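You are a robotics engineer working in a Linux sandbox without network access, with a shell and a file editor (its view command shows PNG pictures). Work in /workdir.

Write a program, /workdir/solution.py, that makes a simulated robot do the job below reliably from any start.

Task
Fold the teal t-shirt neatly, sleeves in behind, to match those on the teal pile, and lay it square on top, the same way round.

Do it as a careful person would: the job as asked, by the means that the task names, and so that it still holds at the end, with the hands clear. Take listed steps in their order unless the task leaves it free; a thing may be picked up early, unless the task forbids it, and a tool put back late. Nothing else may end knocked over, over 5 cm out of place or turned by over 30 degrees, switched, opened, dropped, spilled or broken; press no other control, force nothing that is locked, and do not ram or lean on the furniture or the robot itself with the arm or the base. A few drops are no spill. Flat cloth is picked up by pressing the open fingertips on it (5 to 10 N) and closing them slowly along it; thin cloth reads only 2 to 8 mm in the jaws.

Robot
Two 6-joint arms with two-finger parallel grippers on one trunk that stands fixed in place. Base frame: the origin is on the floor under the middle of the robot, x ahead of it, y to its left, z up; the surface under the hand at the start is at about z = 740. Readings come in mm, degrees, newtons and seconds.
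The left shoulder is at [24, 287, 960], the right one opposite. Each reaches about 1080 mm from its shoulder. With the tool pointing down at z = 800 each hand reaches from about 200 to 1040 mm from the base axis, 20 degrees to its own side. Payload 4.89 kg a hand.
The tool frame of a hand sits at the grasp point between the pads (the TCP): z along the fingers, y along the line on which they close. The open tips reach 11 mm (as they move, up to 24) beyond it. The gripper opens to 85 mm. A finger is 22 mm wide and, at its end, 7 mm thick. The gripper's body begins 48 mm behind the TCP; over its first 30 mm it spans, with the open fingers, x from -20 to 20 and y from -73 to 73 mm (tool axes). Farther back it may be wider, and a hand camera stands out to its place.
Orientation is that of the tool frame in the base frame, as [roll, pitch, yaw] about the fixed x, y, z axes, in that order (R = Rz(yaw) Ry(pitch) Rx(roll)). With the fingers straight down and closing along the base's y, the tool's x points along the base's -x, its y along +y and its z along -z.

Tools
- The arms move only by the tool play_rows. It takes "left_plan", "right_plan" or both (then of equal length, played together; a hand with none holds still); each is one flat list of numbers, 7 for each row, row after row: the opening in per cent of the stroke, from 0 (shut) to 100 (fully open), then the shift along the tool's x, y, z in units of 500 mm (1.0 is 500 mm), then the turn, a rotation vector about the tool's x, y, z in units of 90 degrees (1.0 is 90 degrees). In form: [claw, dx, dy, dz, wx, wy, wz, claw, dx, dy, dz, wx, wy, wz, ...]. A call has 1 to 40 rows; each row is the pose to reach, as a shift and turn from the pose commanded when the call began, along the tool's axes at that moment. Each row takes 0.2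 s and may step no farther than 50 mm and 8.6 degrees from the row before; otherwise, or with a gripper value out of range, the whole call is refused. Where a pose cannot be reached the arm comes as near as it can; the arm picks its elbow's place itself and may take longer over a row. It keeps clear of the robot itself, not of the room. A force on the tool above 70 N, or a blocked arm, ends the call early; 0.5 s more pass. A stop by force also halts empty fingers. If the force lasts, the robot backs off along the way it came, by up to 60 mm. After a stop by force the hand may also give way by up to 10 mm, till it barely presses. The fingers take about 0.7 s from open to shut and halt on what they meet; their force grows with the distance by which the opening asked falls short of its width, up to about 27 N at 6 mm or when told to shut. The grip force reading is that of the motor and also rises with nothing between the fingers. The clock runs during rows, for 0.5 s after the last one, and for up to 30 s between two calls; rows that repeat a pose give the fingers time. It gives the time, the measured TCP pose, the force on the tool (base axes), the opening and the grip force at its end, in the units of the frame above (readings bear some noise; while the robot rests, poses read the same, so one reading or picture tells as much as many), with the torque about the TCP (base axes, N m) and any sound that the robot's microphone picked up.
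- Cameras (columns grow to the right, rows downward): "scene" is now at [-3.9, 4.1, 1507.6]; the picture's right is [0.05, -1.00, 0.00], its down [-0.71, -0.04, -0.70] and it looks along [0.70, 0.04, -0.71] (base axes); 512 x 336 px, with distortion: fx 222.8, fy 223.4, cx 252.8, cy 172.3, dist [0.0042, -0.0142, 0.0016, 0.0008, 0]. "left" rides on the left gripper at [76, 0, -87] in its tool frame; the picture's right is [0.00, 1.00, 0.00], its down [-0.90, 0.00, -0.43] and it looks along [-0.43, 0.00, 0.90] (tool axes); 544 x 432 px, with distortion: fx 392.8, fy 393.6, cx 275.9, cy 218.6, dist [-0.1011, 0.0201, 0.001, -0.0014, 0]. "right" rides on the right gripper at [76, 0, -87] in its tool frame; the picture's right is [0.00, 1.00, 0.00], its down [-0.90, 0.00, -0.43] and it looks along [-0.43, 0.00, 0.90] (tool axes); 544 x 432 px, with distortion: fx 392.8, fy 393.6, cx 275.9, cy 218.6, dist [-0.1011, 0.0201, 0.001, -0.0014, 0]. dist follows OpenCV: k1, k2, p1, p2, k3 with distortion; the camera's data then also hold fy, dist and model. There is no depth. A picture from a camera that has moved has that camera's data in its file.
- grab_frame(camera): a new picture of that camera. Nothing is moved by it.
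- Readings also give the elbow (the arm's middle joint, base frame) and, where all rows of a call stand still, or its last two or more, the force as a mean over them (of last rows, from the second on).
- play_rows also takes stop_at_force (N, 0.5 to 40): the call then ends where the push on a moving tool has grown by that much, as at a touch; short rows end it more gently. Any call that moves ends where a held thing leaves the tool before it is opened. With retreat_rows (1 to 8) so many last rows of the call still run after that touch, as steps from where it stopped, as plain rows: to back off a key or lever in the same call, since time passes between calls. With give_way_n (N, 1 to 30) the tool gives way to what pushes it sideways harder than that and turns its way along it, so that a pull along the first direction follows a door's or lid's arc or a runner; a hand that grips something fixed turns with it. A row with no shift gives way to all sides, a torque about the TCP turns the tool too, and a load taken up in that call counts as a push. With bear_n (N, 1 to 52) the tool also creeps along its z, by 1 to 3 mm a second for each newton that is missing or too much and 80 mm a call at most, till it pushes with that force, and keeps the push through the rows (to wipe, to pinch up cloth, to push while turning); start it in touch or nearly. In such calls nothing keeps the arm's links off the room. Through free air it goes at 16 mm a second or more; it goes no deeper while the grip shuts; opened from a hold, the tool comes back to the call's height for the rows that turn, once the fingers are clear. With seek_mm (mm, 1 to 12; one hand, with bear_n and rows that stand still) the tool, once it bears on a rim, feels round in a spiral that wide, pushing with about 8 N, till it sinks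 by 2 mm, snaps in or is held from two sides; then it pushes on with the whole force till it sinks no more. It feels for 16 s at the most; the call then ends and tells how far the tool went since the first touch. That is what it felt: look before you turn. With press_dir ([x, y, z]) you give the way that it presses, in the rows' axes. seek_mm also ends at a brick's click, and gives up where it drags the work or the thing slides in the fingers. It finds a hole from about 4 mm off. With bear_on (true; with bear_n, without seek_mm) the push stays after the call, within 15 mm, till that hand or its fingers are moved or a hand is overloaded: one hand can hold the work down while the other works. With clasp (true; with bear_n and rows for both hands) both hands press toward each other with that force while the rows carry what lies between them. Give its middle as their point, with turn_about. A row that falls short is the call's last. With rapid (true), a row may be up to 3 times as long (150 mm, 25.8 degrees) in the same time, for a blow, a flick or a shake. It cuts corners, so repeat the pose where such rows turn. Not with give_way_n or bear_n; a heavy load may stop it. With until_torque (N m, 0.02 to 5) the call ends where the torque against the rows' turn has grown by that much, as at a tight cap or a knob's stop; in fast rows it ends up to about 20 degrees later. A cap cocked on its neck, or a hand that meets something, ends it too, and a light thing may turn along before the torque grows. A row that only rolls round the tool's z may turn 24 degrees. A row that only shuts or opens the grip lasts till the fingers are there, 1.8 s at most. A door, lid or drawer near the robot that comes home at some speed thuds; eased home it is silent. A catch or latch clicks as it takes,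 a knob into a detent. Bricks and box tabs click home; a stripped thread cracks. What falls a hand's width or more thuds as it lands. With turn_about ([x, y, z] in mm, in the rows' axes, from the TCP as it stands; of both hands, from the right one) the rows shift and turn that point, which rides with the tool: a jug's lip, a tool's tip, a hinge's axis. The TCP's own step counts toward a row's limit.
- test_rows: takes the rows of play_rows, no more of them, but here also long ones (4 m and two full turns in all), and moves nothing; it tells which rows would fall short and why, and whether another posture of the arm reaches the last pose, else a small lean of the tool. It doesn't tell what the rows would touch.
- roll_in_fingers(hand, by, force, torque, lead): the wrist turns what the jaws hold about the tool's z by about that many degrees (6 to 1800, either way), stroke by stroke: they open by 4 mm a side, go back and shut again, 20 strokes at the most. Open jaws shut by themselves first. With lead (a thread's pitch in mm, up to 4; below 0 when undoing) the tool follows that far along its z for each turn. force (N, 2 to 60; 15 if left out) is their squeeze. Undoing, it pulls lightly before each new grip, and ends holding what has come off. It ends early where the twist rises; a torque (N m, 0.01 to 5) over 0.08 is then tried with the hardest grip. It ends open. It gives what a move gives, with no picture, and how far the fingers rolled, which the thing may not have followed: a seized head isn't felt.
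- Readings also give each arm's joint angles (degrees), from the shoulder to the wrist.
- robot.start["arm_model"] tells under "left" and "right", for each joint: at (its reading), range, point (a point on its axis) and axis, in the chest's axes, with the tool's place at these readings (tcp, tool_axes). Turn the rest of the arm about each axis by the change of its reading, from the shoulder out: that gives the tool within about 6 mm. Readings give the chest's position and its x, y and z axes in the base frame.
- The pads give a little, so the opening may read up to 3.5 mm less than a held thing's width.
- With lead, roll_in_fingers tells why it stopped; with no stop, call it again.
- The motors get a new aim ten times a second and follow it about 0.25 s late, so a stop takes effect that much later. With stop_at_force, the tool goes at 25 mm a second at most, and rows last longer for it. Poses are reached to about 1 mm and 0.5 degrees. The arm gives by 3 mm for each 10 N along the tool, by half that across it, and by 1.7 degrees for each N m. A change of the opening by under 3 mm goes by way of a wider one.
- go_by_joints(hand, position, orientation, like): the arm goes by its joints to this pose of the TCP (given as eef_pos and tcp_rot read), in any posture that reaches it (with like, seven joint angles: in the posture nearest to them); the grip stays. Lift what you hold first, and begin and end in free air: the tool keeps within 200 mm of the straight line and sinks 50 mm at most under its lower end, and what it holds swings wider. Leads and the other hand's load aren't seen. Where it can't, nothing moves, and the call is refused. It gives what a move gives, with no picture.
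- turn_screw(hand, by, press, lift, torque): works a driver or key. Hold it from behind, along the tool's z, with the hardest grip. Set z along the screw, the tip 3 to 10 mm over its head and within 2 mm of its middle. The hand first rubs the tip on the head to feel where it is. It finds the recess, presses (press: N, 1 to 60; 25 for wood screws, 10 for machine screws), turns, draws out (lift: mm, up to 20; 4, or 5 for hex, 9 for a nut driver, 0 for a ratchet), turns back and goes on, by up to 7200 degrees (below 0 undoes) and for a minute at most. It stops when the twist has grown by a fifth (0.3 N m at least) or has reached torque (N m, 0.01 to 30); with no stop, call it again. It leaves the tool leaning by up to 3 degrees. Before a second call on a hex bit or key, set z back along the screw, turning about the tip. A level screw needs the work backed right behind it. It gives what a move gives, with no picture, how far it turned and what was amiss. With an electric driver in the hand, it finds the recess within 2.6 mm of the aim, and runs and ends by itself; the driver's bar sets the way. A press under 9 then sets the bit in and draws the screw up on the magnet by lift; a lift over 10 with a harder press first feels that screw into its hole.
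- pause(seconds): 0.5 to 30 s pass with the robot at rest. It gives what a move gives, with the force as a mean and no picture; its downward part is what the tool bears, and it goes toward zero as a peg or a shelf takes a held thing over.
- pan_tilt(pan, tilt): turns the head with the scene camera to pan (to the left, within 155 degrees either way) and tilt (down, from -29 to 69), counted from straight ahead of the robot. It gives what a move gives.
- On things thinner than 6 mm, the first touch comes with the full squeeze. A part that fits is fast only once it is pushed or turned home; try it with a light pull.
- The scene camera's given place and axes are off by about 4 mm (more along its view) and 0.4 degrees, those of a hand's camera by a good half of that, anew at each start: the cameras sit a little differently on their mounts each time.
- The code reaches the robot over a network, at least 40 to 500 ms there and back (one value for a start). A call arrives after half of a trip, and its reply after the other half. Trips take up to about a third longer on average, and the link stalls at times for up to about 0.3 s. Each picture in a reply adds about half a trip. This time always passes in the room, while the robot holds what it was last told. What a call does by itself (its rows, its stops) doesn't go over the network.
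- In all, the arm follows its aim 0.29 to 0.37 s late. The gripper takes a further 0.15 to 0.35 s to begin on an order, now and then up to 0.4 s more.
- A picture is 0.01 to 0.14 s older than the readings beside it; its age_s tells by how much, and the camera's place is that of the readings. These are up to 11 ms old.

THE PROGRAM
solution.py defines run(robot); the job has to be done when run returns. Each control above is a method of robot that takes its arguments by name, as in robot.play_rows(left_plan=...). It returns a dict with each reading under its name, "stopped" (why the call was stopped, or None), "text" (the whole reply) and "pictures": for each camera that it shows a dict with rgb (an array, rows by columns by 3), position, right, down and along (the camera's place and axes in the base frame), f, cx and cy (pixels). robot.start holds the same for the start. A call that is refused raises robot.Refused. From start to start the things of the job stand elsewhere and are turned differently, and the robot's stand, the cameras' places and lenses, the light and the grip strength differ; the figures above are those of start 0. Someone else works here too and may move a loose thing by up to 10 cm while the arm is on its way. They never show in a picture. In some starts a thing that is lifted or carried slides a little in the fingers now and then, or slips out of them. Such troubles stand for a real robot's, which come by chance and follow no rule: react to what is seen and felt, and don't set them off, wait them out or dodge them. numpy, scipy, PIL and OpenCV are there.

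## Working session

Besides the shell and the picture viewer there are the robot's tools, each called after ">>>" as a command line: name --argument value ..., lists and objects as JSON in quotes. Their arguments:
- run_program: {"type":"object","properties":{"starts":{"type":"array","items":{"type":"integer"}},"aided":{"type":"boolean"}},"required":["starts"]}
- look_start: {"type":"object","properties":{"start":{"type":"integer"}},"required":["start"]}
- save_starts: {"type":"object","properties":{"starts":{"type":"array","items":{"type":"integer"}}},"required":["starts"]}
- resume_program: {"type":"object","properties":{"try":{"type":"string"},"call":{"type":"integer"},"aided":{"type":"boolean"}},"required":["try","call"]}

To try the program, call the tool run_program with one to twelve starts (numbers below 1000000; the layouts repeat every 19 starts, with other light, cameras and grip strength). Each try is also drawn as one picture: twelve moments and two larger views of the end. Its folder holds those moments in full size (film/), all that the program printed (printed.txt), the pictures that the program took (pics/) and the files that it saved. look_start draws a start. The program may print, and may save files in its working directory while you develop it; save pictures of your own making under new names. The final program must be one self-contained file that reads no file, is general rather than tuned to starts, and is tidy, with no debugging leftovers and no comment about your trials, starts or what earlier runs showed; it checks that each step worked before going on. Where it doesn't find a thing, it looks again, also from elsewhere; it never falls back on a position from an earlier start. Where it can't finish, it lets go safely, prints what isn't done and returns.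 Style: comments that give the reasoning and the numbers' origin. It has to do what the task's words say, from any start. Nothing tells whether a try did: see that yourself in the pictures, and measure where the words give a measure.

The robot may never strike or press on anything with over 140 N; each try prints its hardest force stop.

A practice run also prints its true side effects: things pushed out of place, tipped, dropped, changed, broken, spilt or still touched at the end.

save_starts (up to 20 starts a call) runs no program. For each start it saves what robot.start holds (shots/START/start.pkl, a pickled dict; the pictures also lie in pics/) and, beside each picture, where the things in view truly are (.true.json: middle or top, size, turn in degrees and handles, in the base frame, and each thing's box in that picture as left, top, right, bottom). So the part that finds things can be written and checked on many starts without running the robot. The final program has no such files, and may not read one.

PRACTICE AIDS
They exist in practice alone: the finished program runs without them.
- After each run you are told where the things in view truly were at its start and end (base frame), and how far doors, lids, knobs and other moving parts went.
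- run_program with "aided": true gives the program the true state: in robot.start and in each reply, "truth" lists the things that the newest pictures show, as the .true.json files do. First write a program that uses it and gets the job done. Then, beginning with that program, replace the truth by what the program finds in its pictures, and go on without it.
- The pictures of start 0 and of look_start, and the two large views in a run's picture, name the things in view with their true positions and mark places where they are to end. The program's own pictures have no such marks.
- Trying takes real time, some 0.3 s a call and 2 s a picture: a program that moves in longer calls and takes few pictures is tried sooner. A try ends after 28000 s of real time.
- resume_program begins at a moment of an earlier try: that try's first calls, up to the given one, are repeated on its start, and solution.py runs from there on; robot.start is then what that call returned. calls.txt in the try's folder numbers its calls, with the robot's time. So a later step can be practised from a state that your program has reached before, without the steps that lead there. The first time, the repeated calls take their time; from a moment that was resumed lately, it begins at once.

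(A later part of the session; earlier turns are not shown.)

```bash
cd /workdir; ls; cat build.sh; cat src/core.py
```

```text
build.sh
pics
runs
shots
solution.py
src
start0
w
#!/bin/bash
cd /workdir/src; cat core.py log.py "$@" > ../solution.py; python3 -c "import ast;ast.parse(open('/workdir/solution.py').read())"
import numpy as np
import cv2
from scipy import ndimage, optimize
from scipy.spatial.transform import Rotation as Rot

HANDS = ("left", "right")
SIDE = {"left": 1.0, "right": -1.0}
OTHER = {"left": "right", "right": "left"}
TABLE = 740.0


def unit(v):
    v = np.asarray(v, float)
    return v / np.linalg.norm(v)


def heading(v):
    return float(np.degrees(np.arctan2(v[1], v[0])))


def along(deg):
    return np.array([np.cos(np.radians(deg)), np.sin(np.radians(deg))])


def wrap(deg, period=360.0):
    return (deg + period / 2) % period - period / 2


# ---------------------------------------------------------------- arm geometry
def turn_matrix(degrees):
    return cv2.Rodrigues(np.radians(np.asarray(degrees, float)))[0]


def axes(pose):
    """The tool's x, y and z, as columns."""
    return turn_matrix([pose[5], -pose[4], 0]) @ turn_matrix([0, 0, pose[3]]) * [-1, 1, -1]


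def pose_of(position, frame):
    z = frame[:, 2]
    flat = np.hypot(z[0], z[1])
    lean = np.degrees(np.arctan2(flat, -z[2])) * z[:2] / max(flat, 1e-9)
    x = turn_matrix([lean[1], -lean[0], 0]).T @ frame[:, 0]
    return np.array([*position, heading(-x), *lean])


def turn_between(a, b):
    """The rotation vector (radians, in a's axes) that takes frame a to frame b."""
    return Rot.from_matrix(a.T @ b).as_rotvec()


def base(hand):
    return np.array([60.0, 420.0 * SIDE[hand], 960.0])


def cross(a, b):
    return np.array([a[1] * b[2] - a[2] * b[1], a[2] * b[0] - a[0] * b[2], a[0] * b[1] - a[1] * b[0]])


class Arm:
    """Where an arm's joints are when its tool is at a pose."""

    def __init__(self, hand, pose):
        frame = axes(pose)
        self.x, self.z = frame[:, 0], frame[:, 2]
        self.tcp, self.root = np.asarray(pose[:3], float), base(hand)
        self.centre = self.tcp - 242 * self.z
        rel = self.centre - self.root
        pan = np.arctan2(rel[1], rel[0]) + SIDE[hand] * np.arcsin(min(1.0, 134.5 / np.hypot(rel[0], rel[1])))
        self.pan = np.degrees(pan)
        self.ahead = np.array([np.cos(pan), np.sin(pan), 0])
        normal = np.array([-np.sin(pan), np.cos(pan), 0])
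        self.inward = -SIDE[hand] * normal
        self.link = unit(cross(self.z, normal))
        self.wrist = self.centre - 100 * self.link - 134.5 * self.inward
        self.span = np.linalg.norm(self.wrist - self.root)
        self.roll = np.degrees(np.arctan2(self.x @ cross(self.z, self.link), -self.x @ self.link))

    def balls(self):
        """Balls (x, y, z, radius) that cover the arm, the gripper and its camera."""
        rel, side, z, tcp = self.wrist - self.root, self.inward, self.z, self.tcp
        rise = np.arctan2(rel[2], rel @ self.ahead)
        rise += np.arccos(np.clip((self.span ** 2 + 425 ** 2 - 392 ** 2) / (2 * 425 * self.span), -1, 1))
        elbow = self.root + 425 * (np.cos(rise) * self.ahead + [0, 0, np.sin(rise)])
        bend = self.wrist + 134.5 * side
        links = [(self.root + 138 * side, elbow + 138 * side, 58), (elbow, elbow + 138 * side, 62),
                 (elbow, self.wrist, 45), (self.wrist - 15 * side, bend, 44),
                 (bend - 15 * self.link, self.centre, 44), (self.centre - 15 * z, tcp - 95 * z, 44),
                 (tcp - 60 * z, tcp - 50 * z, 48), (tcp - 20 * z, tcp, 18),
                 (tcp - 95 * z, tcp + 76 * self.x - 87 * z, 20)]
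        return np.vstack([np.linspace([*a, r], [*b, r], 2 + int(np.linalg.norm(b - a) // 35)) for a, b, r in links])


def gap_between(balls_a, balls_b):
    apart = np.linalg.norm(balls_a[:, None, :3] - balls_b[None, :, :3], axis=2)
    return float((apart - balls_a[:, None, 3] - balls_b[None, :, 3]).min())


SPAN = 798.0


def bearing(hand, point):
    return heading(np.asarray(point[:2]) - base(hand)[:2])


def carry_pose(hand, point, yaw, least=0.0):
    """The pose at this point whose fingers lean outward no more than the reach asks for."""
    out = along(bearing(hand, point))
    best = None
    for lean in np.arange(least, 96.0, 3.0):
        pose = np.array([*point, yaw, *(lean * out)])
        span = Arm(hand, pose).span
        if span <= SPAN - 12:
            return pose
        if best is None or span < best[0]:
            best = (span, pose)
    return best[1]


def tip_depth(opening):
    """How far the tips reach beyond the TCP at this opening (mm)."""
    return 24.0 - 13.0 * (opening / 85.0) ** 2.3


def pinch_poses(hand, xy, closing, opening, floor=TABLE, slack=90):
    """Poses with both tips on the floor at xy, closing near the heading `closing`; best first."""
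    found = []
    for off in sorted(np.arange(-slack, slack + 1, 10), key=abs):
        first = bearing(hand, xy) + wrap(closing + off - 90 - bearing(hand, xy), 180)
        for yaw in (first, first - 180 * np.sign(first - bearing(hand, xy))):
            out = along(first)
            for lean in np.arange(0.0, 41.0 if yaw == first else 61.0, 4.0):
                s, c = np.sin(np.radians(lean)), np.cos(np.radians(lean))
                depth = tip_depth(opening)
                pose = np.array([*(np.asarray(xy) - out * (depth * s - 11 * c * min(1, lean / 12))),
                                 floor + depth * c + 11 * s, yaw, *(lean * out)])
                arm = Arm(hand, pose)
                if arm.span <= SPAN and abs(arm.roll) < 160:
                    found.append((abs(off) + 0.6 * lean + 0.15 * abs(arm.roll), pose))
                    break
        if found and abs(off) > min(f[0] for f in found) + 20:
            break
    return sorted(found, key=lambda f: f[0])


def backed(pose, by):
    out = np.array(pose, float)
    out[:3] -= by * axes(pose)[:, 2]
    return out


# ---------------------------------------------------------------- motion
class Arms:
    def __init__(self, robot):
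        self.robot = robot
        self.now = dict(robot.start)
        self.blue = {}
        self.opening = {h: float(self.now[h + "_gripper_width"]) for h in HANDS}
        self.opening = {h: (0.0 if w < 15 else min(w, 85.0)) for h, w in self.opening.items()}

    def note(self, reply):
        self.now.update(reply)
        LOG.reply(reply)
        return reply

    def pose(self, hand):
        rotation = Rot.from_euler("xyz", self.now[hand + "_tcp_rot"], degrees=True)
        pose = pose_of(self.now[hand + "_eef_pos"], rotation.as_matrix())
        arm = Arm(hand, pose)
        about = arm.pan + arm.roll
        pose[3] = about + wrap(pose[3] - about)
        return pose

    def width(self, hand):
        return float(self.now[hand + "_gripper_width"])

    def force(self, hand):
        return np.array(self.now[hand + "_contact_force"], float)

    def play(self, rows, **options):
        """rows: hand -> list of (pose, opening)."""
        count = len(next(iter(rows.values())))
        for first in range(0, count, 40):
            plans = {}
            for hand, path in rows.items():
                here = self.pose(hand)
                frame = axes(here)
                plan = []
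                for pose, opening in path[first:first + 40]:
                    plan += [opening / 0.85, *((pose[:3] - here[:3]) @ frame / 500),
                             *(turn_between(frame, axes(pose)) / (np.pi / 2))]
                    self.opening[hand] = opening
                plans[hand + "_plan"] = [float(min(v, 100.0)) for v in plan]
            reply = self.note(self.robot.play_rows(**plans, **options))
            if reply["stopped"]:
                break
        return reply

    def move(self, goals, opening=None, step=48.0, turn=8.3, rest=0, **options):
        """goals: hand -> pose or list of poses, passed at the same moments."""
        goals = {h: np.vstack([self.pose(h), np.atleast_2d(g)]) for h, g in goals.items()}
        legs = len(next(iter(goals.values()))) - 1
        cost = np.zeros(legs)
        for way in goals.values():
            for k in range(legs):
                mid = [axes(way[k] + (way[k + 1] - way[k]) * t) for t in np.linspace(0, 1, 7)]
                spin = 6 * max(np.degrees(np.linalg.norm(turn_between(a, b))) for a, b in zip(mid, mid[1:]))
                cost[k] = max(cost[k], np.linalg.norm(way[k + 1, :3] - way[k, :3]) / step, spin / turn, 1e-6)
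        marks = np.r_[0, np.cumsum(cost)]
        count = int(np.ceil(marks[-1]))
        times = np.linspace(0, marks[-1], count + 1)[1:]
        rows = {}
        for hand, way in goals.items():
            poses = np.array([np.interp(times, marks, way[:, i]) for i in range(6)]).T
            width = self.opening[hand] if opening is None else opening[hand] if isinstance(opening, dict) else opening
            rows[hand] = [(p, width) for p in poses] + [(poses[-1], width)] * rest
        reply = self.play(rows, **options)
        if not reply["stopped"]:
            for hand, way in goals.items():
                miss = np.linalg.norm(self.pose(hand)[:3] - way[-1, :3])
                if miss > 15:
                    LOG.say("SHORT", hand, miss, way[-1].round(), reply["text"][:400])
        return reply

    def picture(self, camera):
        pic = dict(self.note(self.robot.grab_frame(camera=camera))["pictures"][camera])
        pic["rgb"] = np.ascontiguousarray(pic["rgb"], "u1")
        pic["free"] = unhidden(camera, pic, {h: self.pose(h) for h in HANDS}, self.now.get(camera + "_gripper_width"))
        green, blue = hues(pic["rgb"])
        sure = (green > 0.13) & (pic["free"] > 0)
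        if camera not in self.blue and sure.sum() > 500:
            self.blue[camera] = float(np.median(blue[sure]))
        pic["teal"] = (green > 0.05) & (blue < self.blue.get(camera, 0.0) + 0.045)
        return pic


# ---------------------------------------------------------------- pictures
CELL = 2.5
MAP_X, MAP_Y = (450.0, 1350.0), (-850.0, 1000.0)
GRID = np.stack(np.meshgrid(np.arange(MAP_X[1], MAP_X[0], -CELL), np.arange(MAP_Y[1], MAP_Y[0], -CELL),
                            indexing="ij"), -1)


def to_xy(col_row):
    col_row = np.asarray(col_row, float)
    return np.stack([MAP_X[1] - CELL * col_row[..., 1], MAP_Y[1] - CELL * col_row[..., 0]], -1)


def to_cell(xy):
    xy = np.asarray(xy, float)
    return np.stack([(MAP_Y[1] - xy[..., 1]) / CELL, (MAP_X[1] - xy[..., 0]) / CELL], -1)


def project(pic, points):
    rel = np.asarray(points, float) - pic["position"]
    depth = rel @ np.asarray(pic["along"])
    safe = np.maximum(depth, 1.0)
    x, y = rel @ np.asarray(pic["right"]) / safe, rel @ np.asarray(pic["down"]) / safe
    k1, k2, p1, p2, k3 = pic.get("dist", np.zeros(5))
    r2 = x * x + y * y
    gain = 1 + r2 * (k1 + r2 * (k2 + r2 * k3))
    u = pic["cx"] + pic["f"] * (x * gain + 2 * p1 * x * y + p2 * (r2 + 2 * x * x))
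    v = pic["cy"] + pic.get("fy", pic["f"]) * (y * gain + p1 * (r2 + 2 * y * y) + 2 * p2 * x * y)
    behind = (depth <= 1) | (r2 > 2.5)
    return np.where(behind, -999, u).astype("f4"), np.where(behind, -999, v).astype("f4")


def hues(rgb):
    """Green against red and blue against green, each free of brightness."""
    rgb = cv2.GaussianBlur(np.asarray(rgb, "f4"), (0, 0), 0.7)
    r, g, b = rgb[..., 0], rgb[..., 1], rgb[..., 2]
    return (g - r) / (g + r + 12), (b - g) / (b + g + 12)


def unhidden(camera, pic, poses, opening):
    """The part of a picture that shows neither an arm nor the camera's own fingers."""
    free = np.ones(pic["rgb"].shape[:2], "u1")
    free[[0, 1, -2, -1]] = 0
    free[:, [0, 1, -2, -1]] = 0
    for hand in HANDS:
        if hand == camera:
            shift = (85 - opening) * 1.7
            finger = np.array([(0, 355), (85, 262), (148 + shift, 255), (152 + shift, 325), (112 + shift, 432), (0, 432)])
            finger[1, 0] += shift
            cv2.fillPoly(free, [finger.astype("i4"), (finger * [-1, 1] + [550, 0]).astype("i4")], 0)
            continue
        balls = Arm(hand, poses[hand]).balls()
        for ball in balls:
            ray = ball[:3] - pic["position"]
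            if ray @ pic["along"] < 0.3 * np.linalg.norm(ray):
                continue
            across = unit(cross(ray, pic["right"]))
            rim = along(np.arange(0, 360, 30.0)).T @ np.array([across, unit(cross(ray, across))])
            u, v = project(pic, ball[:3] + rim * (ball[3] * 1.15 + 8))
            if (u > -999).sum() > 2:
                cv2.fillConvexPoly(free, cv2.convexHull(np.c_[u, v][u > -999].astype("i4")), 0)
    return free


def from_above(pics, height):
    """Merge pictures into one top view of the plane at this height: colours, teal cells, cells seen."""
    points = np.dstack([GRID, np.full(GRID.shape[:2], height)]).astype("f4")
    view, best = np.zeros((*GRID.shape[:2], 3), "u1"), np.zeros(GRID.shape[:2])
    cloth = np.zeros(GRID.shape[:2], bool)
    for pic in pics:
        u, v = project(pic, points)
        rel = pic["position"] - points
        worth = pic["f"] * rel[..., 2] / np.sum(rel ** 2, -1) * cv2.remap(pic["free"], u, v, cv2.INTER_NEAREST)
        better = worth > best
        view[better] = cv2.remap(pic["rgb"], u, v, cv2.INTER_LINEAR)[better]
        cloth[better] = cv2.remap(pic["teal"] * np.uint8(255), u, v, cv2.INTER_LINEAR)[better] > 127
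        best[better] = worth[better]
    return view, cloth, best > 0


def outline(mask):
    contours = cv2.findContours(mask.astype("u1"), cv2.RETR_EXTERNAL, cv2.CHAIN_APPROX_NONE)[0]
    return to_xy(max(contours, key=cv2.contourArea)[:, 0])


def blobs(mask, least_area):
    mask = cv2.morphologyEx(mask.astype("u1"), cv2.MORPH_OPEN, np.ones((3, 3), "u1"))
    mask = ndimage.binary_fill_holes(cv2.morphologyEx(mask, cv2.MORPH_CLOSE, np.ones((3, 3), "u1")))
    labels, count = ndimage.label(mask)
    found = [labels == k for k in range(1, count + 1) if (labels == k).sum() * CELL ** 2 > least_area]
    return sorted(found, key=lambda m: -m.sum())
```

```bash
cd /workdir; cat src/log.py; cat src/e3.py; cat w/fake.py; cat w/sheet.py; cat src/geo.py
```

```text
import os, time, pickle, json
class Log:
    def __init__(self):
        self.f = None; self.t0 = time.time(); self.n = 0; self.calls = 0; self.truth = None; self.t = 0
    def say(self, *a):
        if self.f is None: self.f = open("log.txt", "w")
        np.set_printoptions(precision=1, suppress=True, linewidth=200)
        print(f"[{self.calls} t={self.t:.0f} r={time.time()-self.t0:.0f}]", *a, file=self.f, flush=True)
    def reply(self, r):
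        self.calls += 1; self.t = r.get("time", self.t)
        for t in r.get("truth") or []:
            if t["name"] == "teal t-shirt": self.truth = t
        with open("replies.txt", "a") as f:
            f.write(f"--- {self.calls}\n" + "\n".join(l for l in r["text"].split("\n") if not any(k in l for k in ("elbow", "chest", "head pan", "allow", "wrist_torque"))) + "\n")
        if r.get("stopped"): self.say("stopped:", r["stopped"][:110])
    def true(self):
        t = self.truth
        if t: self.say("   true", t["own_corners"], "neck", t["neck"], "open", t["lies_open"], "top", t["top_z"])
    def image(self, tag, rgb, marks=(), lines=()):
        im = np.ascontiguousarray(rgb[:, :, ::-1]).copy()
        for l in lines: cv2.polylines(im, [to_cell(l).round().astype("i4")], True, (255, 255, 255), 1)
        for m in marks: cv2.circle(im, tuple(int(v) for v in to_cell(np.array(m[:2]))), 4, (0, 0, 255), 1)
        if self.truth and im.shape[:2] == GRID.shape[:2]:
            for m, c in zip(self.truth["own_corners"] + [self.truth["neck"]], "HhSsN"):
                cv2.putText(im, c, tuple(int(v) for v in to_cell(np.array(m[:2])) + [-4, 4]), 0, .4, (0, 255, 255), 1)
        self.n += 1
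        cv2.imwrite(f"v{self.n:02d}_{tag}.png", im)
    def keep(self, tag, obj):
        pickle.dump((obj, self.truth), open(f"d{self.calls:03d}_{tag}.pkl", "wb"))
LOG = Log()
def START(): return int(os.getcwd().split("start")[-1].split("_")[0])

def run(robot):
    try: main(robot)
    except Exception:
        import traceback
        LOG.say(traceback.format_exc()); print("EXC", traceback.format_exc().splitlines()[-1][:80])
    LOG.say("end")
class Job:
    def __init__(self, robot):
        self.a = Arms(robot)
        self.robot = robot
        self.pile_left = -330
    def look(self, yc, tag="look"):
        a = self.a
        a.move({h: [700, yc + 250 * SIDE[h], 1250, 0, 0, 0] for h in HANDS}, opening=85)
        pics = [a.picture(c) for c in ("left", "right", "scene")]
        view, cloth, seen = from_above(pics, TABLE + 8)
        LOG.keep(tag, pics); LOG.true()
        found = blobs(cloth & (GRID[..., 0] > 560), 20000)
        found = sorted(found, key=lambda m: -GRID[m][:, 1].mean())
        self.view = view
        return found
    def pinch(self, points, closing, opening=45, above=14, press=7):
        a = self.a
        options = {h: pinch_poses(h, points[h], closing[h], opening) for h in points}
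        if len(points) == 2:
            pairs = [(cl + cr, pl, pr) for cl, pl in options["left"] for cr, pr in options["right"]]
            for _, pl, pr in sorted(pairs, key=lambda p: p[0]):
                gap = gap_between(Arm("left", pl).balls(), Arm("right", pr).balls())
                if gap > 35: break
            poses = {"left": pl, "right": pr}
            LOG.say("gap", gap)
        else:
            poses = {h: options[h][0][1] for h in points}
        LOG.say("pinch", poses)
        a.move({h: [backed(p, 110), backed(p, 45)] for h, p in poses.items()}, opening=opening)
        a.move({h: backed(p, above) for h, p in poses.items()}, step=15)
        here = {h: a.pose(h) for h in poses}
        a.play({h: [(here[h], opening)] * 4 + [(here[h], w) for w in np.linspace(opening, 0, 7)[1:]] + [(here[h], 0)] * 2 for h in poses}, bear_n=press)
        LOG.say("  shut", [(a.pose(h)[:3], a.width(h), a.force(h)) for h in poses])
    def held(self):
        return {h: self.a.pose(h) for h in HANDS}
    def pair(self, mid, half, z, yaw):
        return {h: carry_pose(h, [mid[0], mid[1] + SIDE[h] * half, z], yaw[h]) for h in HANDS}
    def way(self, pts, half, yaw):
        ws = [self.pair(p[:2], half, p[2], yaw) for p in pts]
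        return {h: [w[h] for w in ws] for h in HANDS}
    def hang_length(self, tag):
        a = self.a
        pic = a.picture("scene")
        l, r = a.pose("left")[:3], a.pose("right")[:3]
        s, d = np.meshgrid(np.arange(-500, 500, 4.0), np.arange(-60, 900, 4.0))
        pts = (l + r) / 2 + s[..., None] * unit(r - l) - d[..., None] * np.array([0, 0, 1.0])
        u, v = project(pic, pts)
        im = cv2.remap(np.ascontiguousarray(pic["rgb"]), u, v, cv2.INTER_LINEAR)
        m = (cv2.remap(pic['teal'].astype('u1'), u, v, cv2.INTER_NEAREST) > 0) & (np.abs(s) < np.linalg.norm(l - r) / 2 + 60) & (pts[..., 2] > TABLE - 10)
        lab, n = ndimage.label(cv2.morphologyEx(m.astype("u1"), cv2.MORPH_OPEN, np.ones((3, 3), "u1")))
        m = lab == 1 + np.argmax(np.bincount(lab.ravel())[1:])
        LOG.image(tag, im); LOG.keep(tag, (pic, l, r)); LOG.true()
        return d[m].max()
    def spread(self, yc, shake, x_end=625):
        a = self.a
        p = self.held()
        half = np.linalg.norm(p["left"][:2] - p["right"][:2]) / 2
        yaw = {h: p[h][3] for h in HANDS}
        mid = (p["left"][:2] + p["right"][:2]) / 2
        up = {h: carry_pose(h, p[h][:3] + [0, 0, 120], yaw[h]) for h in HANDS}
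        turn = wrap(90 - heading(p["left"][:2] - p["right"][:2]))
        yaw = {h: float(np.clip(yaw[h] + turn, -110, 110)) for h in HANDS}
        top = self.pair([850, yc], half * 0.95, 1380, yaw)
        a.move({h: [up[h], top[h]] for h in HANDS})
        LOG.say("  lifted", [a.width(h) for h in HANDS])
        wide = {h: top[h] + [0, SIDE[h] * (440 - half), 0, 0, 0, 0] for h in HANDS}
        a.move(wide, stop_at_force=3)
        p = self.held(); half = np.linalg.norm(p["left"][:2] - p["right"][:2]) / 2
        LOG.say("  taut", 2 * half, [a.force(h) for h in HANDS], [a.width(h) for h in HANDS])
        half -= 6
        if shake:
            self.hang_length("preshake")
            base_ = {h: p[h] - [0, SIDE[h] * 10, 0, 0, 0, 0] for h in HANDS}
            seq = [(-100, 0), (-100, 0), (0, 0), (0, 0)] * 2 if shake == 1 else [(0, -90), (0, 0)] * 3
            a.play({h: [(base_[h] + [dx, 0, dz, 0, 0, 0], 0) for dx, dz in seq + [(0, 0)] * 3] for h in HANDS}, rapid=True)
        L = self.hang_length("hang")
        LOG.say("  hang", L)
        x0 = 1000
        zs = TABLE + L
        pts = [(x0, yc, zs + 10), (x0 - 180, yc, zs - 140), (x_end, yc, TABLE + 40 + max(0, L - 560))]
        if L > 520: pts = [(x0, yc, zs + 10), (x0 - L / 2, yc, TABLE + L / 2 + 30), (x0 - L + 20, yc, TABLE + 50)]
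        a.move(self.way(pts, half, yaw))
        self.ends = self.held()
        return L
    def release(self, hands=HANDS):
        a = self.a
        a.move({h: a.pose(h) for h in hands}, opening=50)
        a.move({h: backed(a.pose(h), 90) for h in hands})

def tip(points, direction, inset):
    reach = points @ direction
    near = points[reach > reach.max() - 12]
    return near.mean(0) - direction * inset

def main(robot):
    j = Job(robot); a = j.a
    k = START()
    a.note(robot.pan_tilt(pan=0, tilt=38))
    found = j.look(-100)
    m = found[0]; o = outline(m)
    pile_left = outline(found[1])[:, 1].max()
    yc = pile_left + 480
    w, v = np.linalg.eigh(np.cov(GRID[m].T)); d = v[:, 1] * np.sign(v[1, 1])
    pts = {"left": tip(o, d, 25), "right": tip(o, -d, 25)}
    LOG.image("heap", j.view, pts.values(), [o])
    newest = "right"
    if k % 2 == 0:
        j.pinch({"left": pts["left"]}, {"left": heading(d) + 90}, 55)
        p = a.pose("left")
        a.move({"left": [carry_pose("left", p[:3] + [0, 0, 150], p[3]), carry_pose("left", [800, yc - 200, 1420], p[3])], "right": [a.pose("right"), [600, -450, 1100, 0, 0, 0]]}, rest=2)
        a.move({"left": [carry_pose("left", q, p[3]) for q in ([800, yc - 200, 1360], [800, yc + 100, 1100], [800, yc + 450, 790])]})
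        j.release(["left"])
        m = j.look(yc + 130)[0]; o = outline(m)
        w, v = np.linalg.eigh(np.cov(GRID[m].T)); d = v[:, 1] * np.sign(v[1, 1])
        pts = {"left": tip(o, d, 22), "right": tip(o, -d, 18)}
        LOG.image("strip", j.view, pts.values(), [o])
    closing = {h: heading(d) + 90 for h in HANDS}
    for stage in range(3 if k % 2 else 2):
        j.pinch(pts, closing, 50)
        L = j.spread(yc, (k // 2) % 3)
        j.release()
        m = j.look(yc)[0]; o = outline(m)
        c = GRID[m].mean(0)
        keep = j.ends[newest][:2]
        dk = unit(unit(keep - c) + [0, SIDE[newest]])
        kp = tip(o[o[:, 0] > 590], dk, 20)
        df = unit([1, 0.25 * SIDE[newest]])
        fp = tip(o, df, 0); df = unit(fp - c); fp -= df * 20
        LOG.image("laid", j.view, [kp, fp], [o])
        if not (pinch_poses("left", fp, 0, 50) or pinch_poses("right", fp, 0, 50)): LOG.say("out of reach"); return
        if kp[1] > fp[1]: pts, newest = {"left": kp, "right": fp}, "right"
        else: pts, newest = {"left": fp, "right": kp}, "left"
        closing = {newest: heading(df) + 90, OTHER[newest]: heading(dk) + 90}
        if not all(pinch_poses(h, pts[h], 0, 50) for h in HANDS): LOG.say("out of reach 2", pts); return
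"""A kinematic stand-in for the robot, to catch crashes and refused rows before spending simulator time."""
import sys, os, pickle, numpy as np
from scipy.spatial.transform import Rotation as Rot
class Fake:
    class Refused(Exception): pass
    def __init__(self, pics):
        self.start = pickle.load(open('/workdir/shots/0/start.pkl','rb')); self.s = dict(self.start); self.pics = pics; self.s['text']=''
    def rep(self, **k): return {**self.s, 'pictures': {}, **k}
    def pan_tilt(self, pan, tilt): return self.rep()
    def pause(self, seconds): self.s['time']+=seconds; return self.rep()
    def grab_frame(self, camera): self.s['time']+=.2; return self.rep(pictures={camera: self.pics(camera, self.s)})
    def play_rows(self, **k):
        for h in ('left','right'):
            if h+'_plan' not in k: continue
            P=np.array(k[h+'_plan']).reshape(-1,7); assert 1<=len(P)<=40
            assert P[:,0].min()>=0 and P[:,0].max()<=100
            m=3 if k.get('rapid') else 1
            Q=np.vstack([np.zeros(7),P]); R=Rot.from_rotvec(Q[:,4:]*np.pi/2)
            assert np.linalg.norm(np.diff(Q[:,1:4],axis=0),axis=1).max()*500<=50*m, 'step'
            assert np.degrees((R[:-1].inv()*R[1:]).magnitude()).max()<=8.6*m, 'turn'
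            R0=Rot.from_euler('xyz',self.s[h+'_tcp_rot'],degrees=True)
            i=len(P)//2 if 'stop_at_force' in k else -1
            self.s[h+'_eef_pos']=list(np.array(self.s[h+'_eef_pos'])+R0.apply(Q[i,1:4]*500))
            self.s[h+'_tcp_rot']=list((R0*R[i]).as_euler('xyz',degrees=True)); self.s[h+'_gripper_width']=max(4,P[-1,0]*.85)
        self.s['time']+=.2*len(P)+.8
        return self.rep()
import sys,glob,cv2,numpy as np,re
run=sys.argv[1]; ks=[int(k) for k in sys.argv[2].split(',')]; pat=sys.argv[3] if len(sys.argv)>3 else '.'; H=int(sys.argv[4]) if len(sys.argv)>4 else 200
rows=[]
for k in ks:
    ims=[]
    for f in sorted(glob.glob(f'/workdir/runs/{run}_start{k}/v*.png')):
        n=f.split('/')[-1]
        if not re.search(pat,n): continue
        im=cv2.imread(f)
        if im.shape[:2]==(360,740): im=im[50:330,130:560] if not re.search('pile|final',n) else im[70:330,380:740]
        im=cv2.resize(im,None,fx=H/im.shape[0],fy=H/im.shape[0],interpolation=cv2.INTER_AREA)
        im=im[:H]
        cv2.putText(im,f'{k} {n[1:-4]}',(2,12),0,.45,(255,255,255),1); ims.append(im)
    if ims: rows.append(np.hstack(ims))
per=int(sys.argv[5]) if len(sys.argv)>5 else 1
if per>1:
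    W=max(r.shape[1] for r in rows); rows=[np.pad(r,((0,0),(0,W-r.shape[1]+4),(0,0))) for r in rows]
    rows=[np.hstack(rows[i:i+per]) for i in range(0,len(rows),per)]
W=max(r.shape[1] for r in rows)
cv2.imwrite('/workdir/w/a.png',np.vstack([np.pad(r,((0,2),(0,W-r.shape[1]),(0,0))) for r in rows]))
import numpy as np, cv2, pickle, json
def project(p, P):
    d = np.asarray(P, float) - p["position"]
    z = d @ p["along"]
    x, y = d @ p["right"] / z, d @ p["down"] / z
    k1, k2, p1, p2, k3 = p["dist"]
    r2 = x * x + y * y
    s = 1 + r2 * (k1 + r2 * (k2 + r2 * k3))
    u = p["cx"] + p["f"] * (x * s + 2 * p1 * x * y + p2 * (r2 + 2 * x * x))
    v = p["cy"] + p["fy"] * (y * s + p1 * (r2 + 2 * y * y) + 2 * p2 * x * y)
    bad = (z <= 1) | (r2 > 2.5)
    return np.where(bad, -1e4, u), np.where(bad, -1e4, v)
def top(p, z=742, xr=(400, 1500), yr=(-900, 1200), res=2.0):
    X, Y = np.meshgrid(np.arange(xr[1], xr[0], -res), np.arange(yr[1], yr[0], -res), indexing="ij")
    u, v = project(p, np.stack([X, Y, X * 0 + z], -1))
    return cv2.remap(np.ascontiguousarray(p["rgb"]), u.astype("f4"), v.astype("f4"), cv2.INTER_CUBIC)
def grid(im, xr, yr, res, step=100):
    im = im.copy(); o = im.copy()
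    for x in range(int(np.ceil(xr[0] / step)) * step, int(xr[1]), step):
        r = int((xr[1] - x) / res); cv2.line(o, (0, r), (im.shape[1], r), (255, 255, 255), 1); cv2.putText(im, str(x), (0, r), 0, .4, (255, 255, 0), 1)
    for y in range(int(np.ceil(yr[0] / step)) * step, int(yr[1]), step):
        c = int((yr[1] - y) / res); cv2.line(o, (c, 0), (c, im.shape[0]), (255, 255, 255), 1); cv2.putText(im, str(y), (c, 10), 0, .4, (255, 255, 0), 1)
    return cv2.addWeighted(im, .8, o, .2, 0)
def save(name, im): cv2.imwrite(name, np.ascontiguousarray(im[:, :, ::-1]))
def load(png):
    p = json.load(open(png[:-4] + ".json"))
    p = {k: (np.array(v) if isinstance(v, list) else v) for k, v in p.items()}
    p["rgb"] = cv2.imread(png)[:, :, ::-1].copy()
    return p
```

View /workdir/start0/pics/000_scene.png

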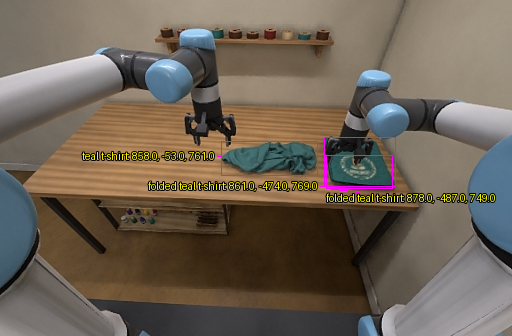

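```bash
cd /workdir; ls runs/006_start2 runs/006_start2/*/ | head -80; cat runs/006_start2/log.txt; python3 w/sheet.py 006 2,4,8 '.' 200; ls shots/0 shots/0/pics; cat shots/0/pics/*scene*.true.json
```

```text
runs/006_start2:
calls.txt
d005_look.pkl
d016_look.pkl
d022_preshake.pkl
d024_hang.pkl
d031_look.pkl
d037_preshake.pkl
d039_hang.pkl
d046_look.pkl
film
film.png
log.txt
pics
printed.txt
replies.txt
solution.py
v01_heap.png
v02_strip.png
v03_preshake.png
v04_hang.png
v05_laid.png
v06_preshake.png
v07_hang.png
v08_laid.png

runs/006_start2/film/:
00_0s.png
01_13s.png
02_28s.png
03_28s.png
04_50s.png
05_53s.png
06_64s.png
07_80s.png
08_86s.png
09_90s.png
10_103s.png
11_103s.png

runs/006_start2/pics/:
000_left.json
000_left.png
000_right.json
000_right.png
000_scene.json
000_scene.png
003_left.json
003_left.png
004_right.json
004_right.png
005_scene.json
005_scene.png
017_left.json
017_left.png
018_right.json
018_right.png
019_scene.json
019_scene.png
027_scene.json
027_scene.png
029_scene.json
029_scene.png
035_left.json
035_left.png
036_right.json
036_right.png
037_scene.json
037_scene.png
046_scene.json
046_scene.png
048_scene.json
048_scene.png
055_left.json
055_left.png
056_right.json
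056_right.png
057_scene.json
057_scene.png
[5 t=4 r=6]    true [[705.0, -310.0, 742.0], [752.0, -348.0, 742.0], [884.0, -139.0, 786.0], [753.0, -212.0, 767.0]] neck [761.0, 18.0, 767.0] open 0.24 top 817.0
[5 t=4 r=6] pinch {'left': array([761.1,  69. , 759.2, -78.4,   0. ,  -0. ])}
[8 t=13 r=175]   shut [(array([761.6,  67.8, 770.6]), 7.4, array([-1.2, -0.8,  6.8]))]
[16 t=28 r=468]    true [[770.0, -85.0, 742.0], [875.0, -66.0, 744.0], [786.0, 210.0, 774.0], [739.0, 206.0, 755.0]] neck [805.0, 443.0, 778.0] open 0.29 top 801.0
[16 t=28 r=468] gap 410.6403046448715
[16 t=28 r=468] pinch {'left': array([796.3, 491.3, 760.2,  92.2,  -0. ,   0. ]), 'right': array([781.3, -62.1, 760.2,  92.2,  -0. ,   0. ])}
[19 t=43 r=763]   shut [(array([796.4, 491.1, 766.3]), 8.7, array([0.6, 0.2, 7.9])), (array([782.7, -61.4, 766.8]), 5.4, array([1.2, 0.2, 6.9]))]
[20 t=47 r=846]   lifted [7.7, 3.8]
[21 t=50 r=909] stopped: stopped in row 2 (left hand): the force on the tool changed by as much as was asked; the commanded pose now li
[21 t=50 r=909]   taut 615.3000731350517 [array([-0.1, -4.1, -1.1]), array([0.3, 2.2, 0.2])] [7.7, 3.8]
[22 t=50 r=914]    true [[862.0, -299.0, 1366.0], [882.0, -66.0, 984.0], [885.0, 57.0, 1340.0], [822.0, 102.0, 1197.0]] neck [854.0, 292.0, 1389.0] open 0.16 top 1402.0
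[24 t=53 r=991]    true [[862.0, -285.0, 1368.0], [811.0, -63.0, 983.0], [889.0, 57.0, 1307.0], [849.0, 219.0, 1103.0]] neck [855.0, 284.0, 1386.0] open 0.14 top 1402.0
[24 t=53 r=991]   hang 428.0
[31 t=64 r=1124]    true [[612.0, -281.0, 744.0], [990.0, -67.0, 752.0], [683.0, 55.0, 763.0], [780.0, 207.0, 741.0]] neck [626.0, 287.0, 792.0] open 0.46 top 805.0
[31 t=64 r=1124] gap 226.34098797204035
[31 t=64 r=1124] pinch {'left': array([964.9, -52.5, 762.8, -20. ,  33.8, -12.3]), 'right': array([ 607.9, -255.5,  760.2,   79.8,    0. ,    0. ])}
[34 t=80 r=1240]   shut [(array([965.1, -53.9, 767.7]), 6.4, array([-1.4, -1.5,  8.1])), (array([ 607.4, -254.4,  766.4]), 6.0, array([ 1.1, -1.1,  8.3]))]
[35 t=84 r=1279]   lifted [2.9, 6.0]
[36 t=86 r=1294] stopped: stopped in row 1 (right hand): the force on the tool changed by as much as was asked; the commanded pose now l
[36 t=86 r=1294]   taut 449.2000111308992 [array([ 0.3, -3.2, -1.5]), array([ 0.7,  2.6, -1. ])] [2.9, 5.4]
[37 t=86 r=1297]    true [[874.0, -210.0, 1362.0], [876.0, 264.0, 1376.0], [844.0, 274.0, 815.0], [856.0, -181.0, 830.0]] neck [839.0, 55.0, 742.0] open 0.09 top 1376.0
[39 t=90 r=1327]    true [[880.0, -199.0, 1366.0], [880.0, 253.0, 1375.0], [857.0, 261.0, 813.0], [875.0, -180.0, 832.0]] neck [843.0, 44.0, 742.0] open 0.1 top 1379.0
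[39 t=90 r=1327]   hang 644.0
[46 t=103 r=1405]    true [[572.0, -175.0, 424.0], [533.0, 222.0, 442.0], [849.0, 296.0, 755.0], [768.0, -187.0, 741.0]] neck [944.0, 46.0, 744.0] open 0.51 top 769.0
[46 t=103 r=1405] end
shots/0:
pics
start.pkl

shots/0/pics:
000_left.json
000_left.png
000_left.true.json
000_right.json
000_right.png
000_right.true.json
000_scene.json
000_scene.png
000_scene.true.json
{"time_s": 0.0, "things": [{"name": "teal t-shirt", "centre": [858.0, -53.0, 761.0], "corners": [[866.0, 184.0, 752.0], [816.0, 191.0, 760.0], [788.0, -263.0, 758.0], [931.0, -272.0, 742.0]], "top_z": 817.0, "own_corners": [[750.0, -203.0, 742.0], [793.0, -244.0, 742.0], [943.0, -48.0, 786.0], [806.0, -109.0, 767.0]], "lies_open": 0.24, "neck": [834.0, 120.0, 767.0], "box": [221, 141, 317, 175]}, {"name": "folded teal t-shirt", "centre": [861.0, -474.0, 769.0], "size": [286.0, 372.0, 20.0], "yaw": -93.0, "tilt": 0, "foot_top_z": [760.0, 779.0], "box": [324, 137, 395, 186]}, {"name": "folded teal t-shirt", "centre": [878.0, -487.0, 749.0], "size": [286.0, 372.0, 20.0], "yaw": -96.0, "tilt": 0, "foot_top_z": [736.0, 762.0], "box": [326, 155, 392, 188]}]}
```

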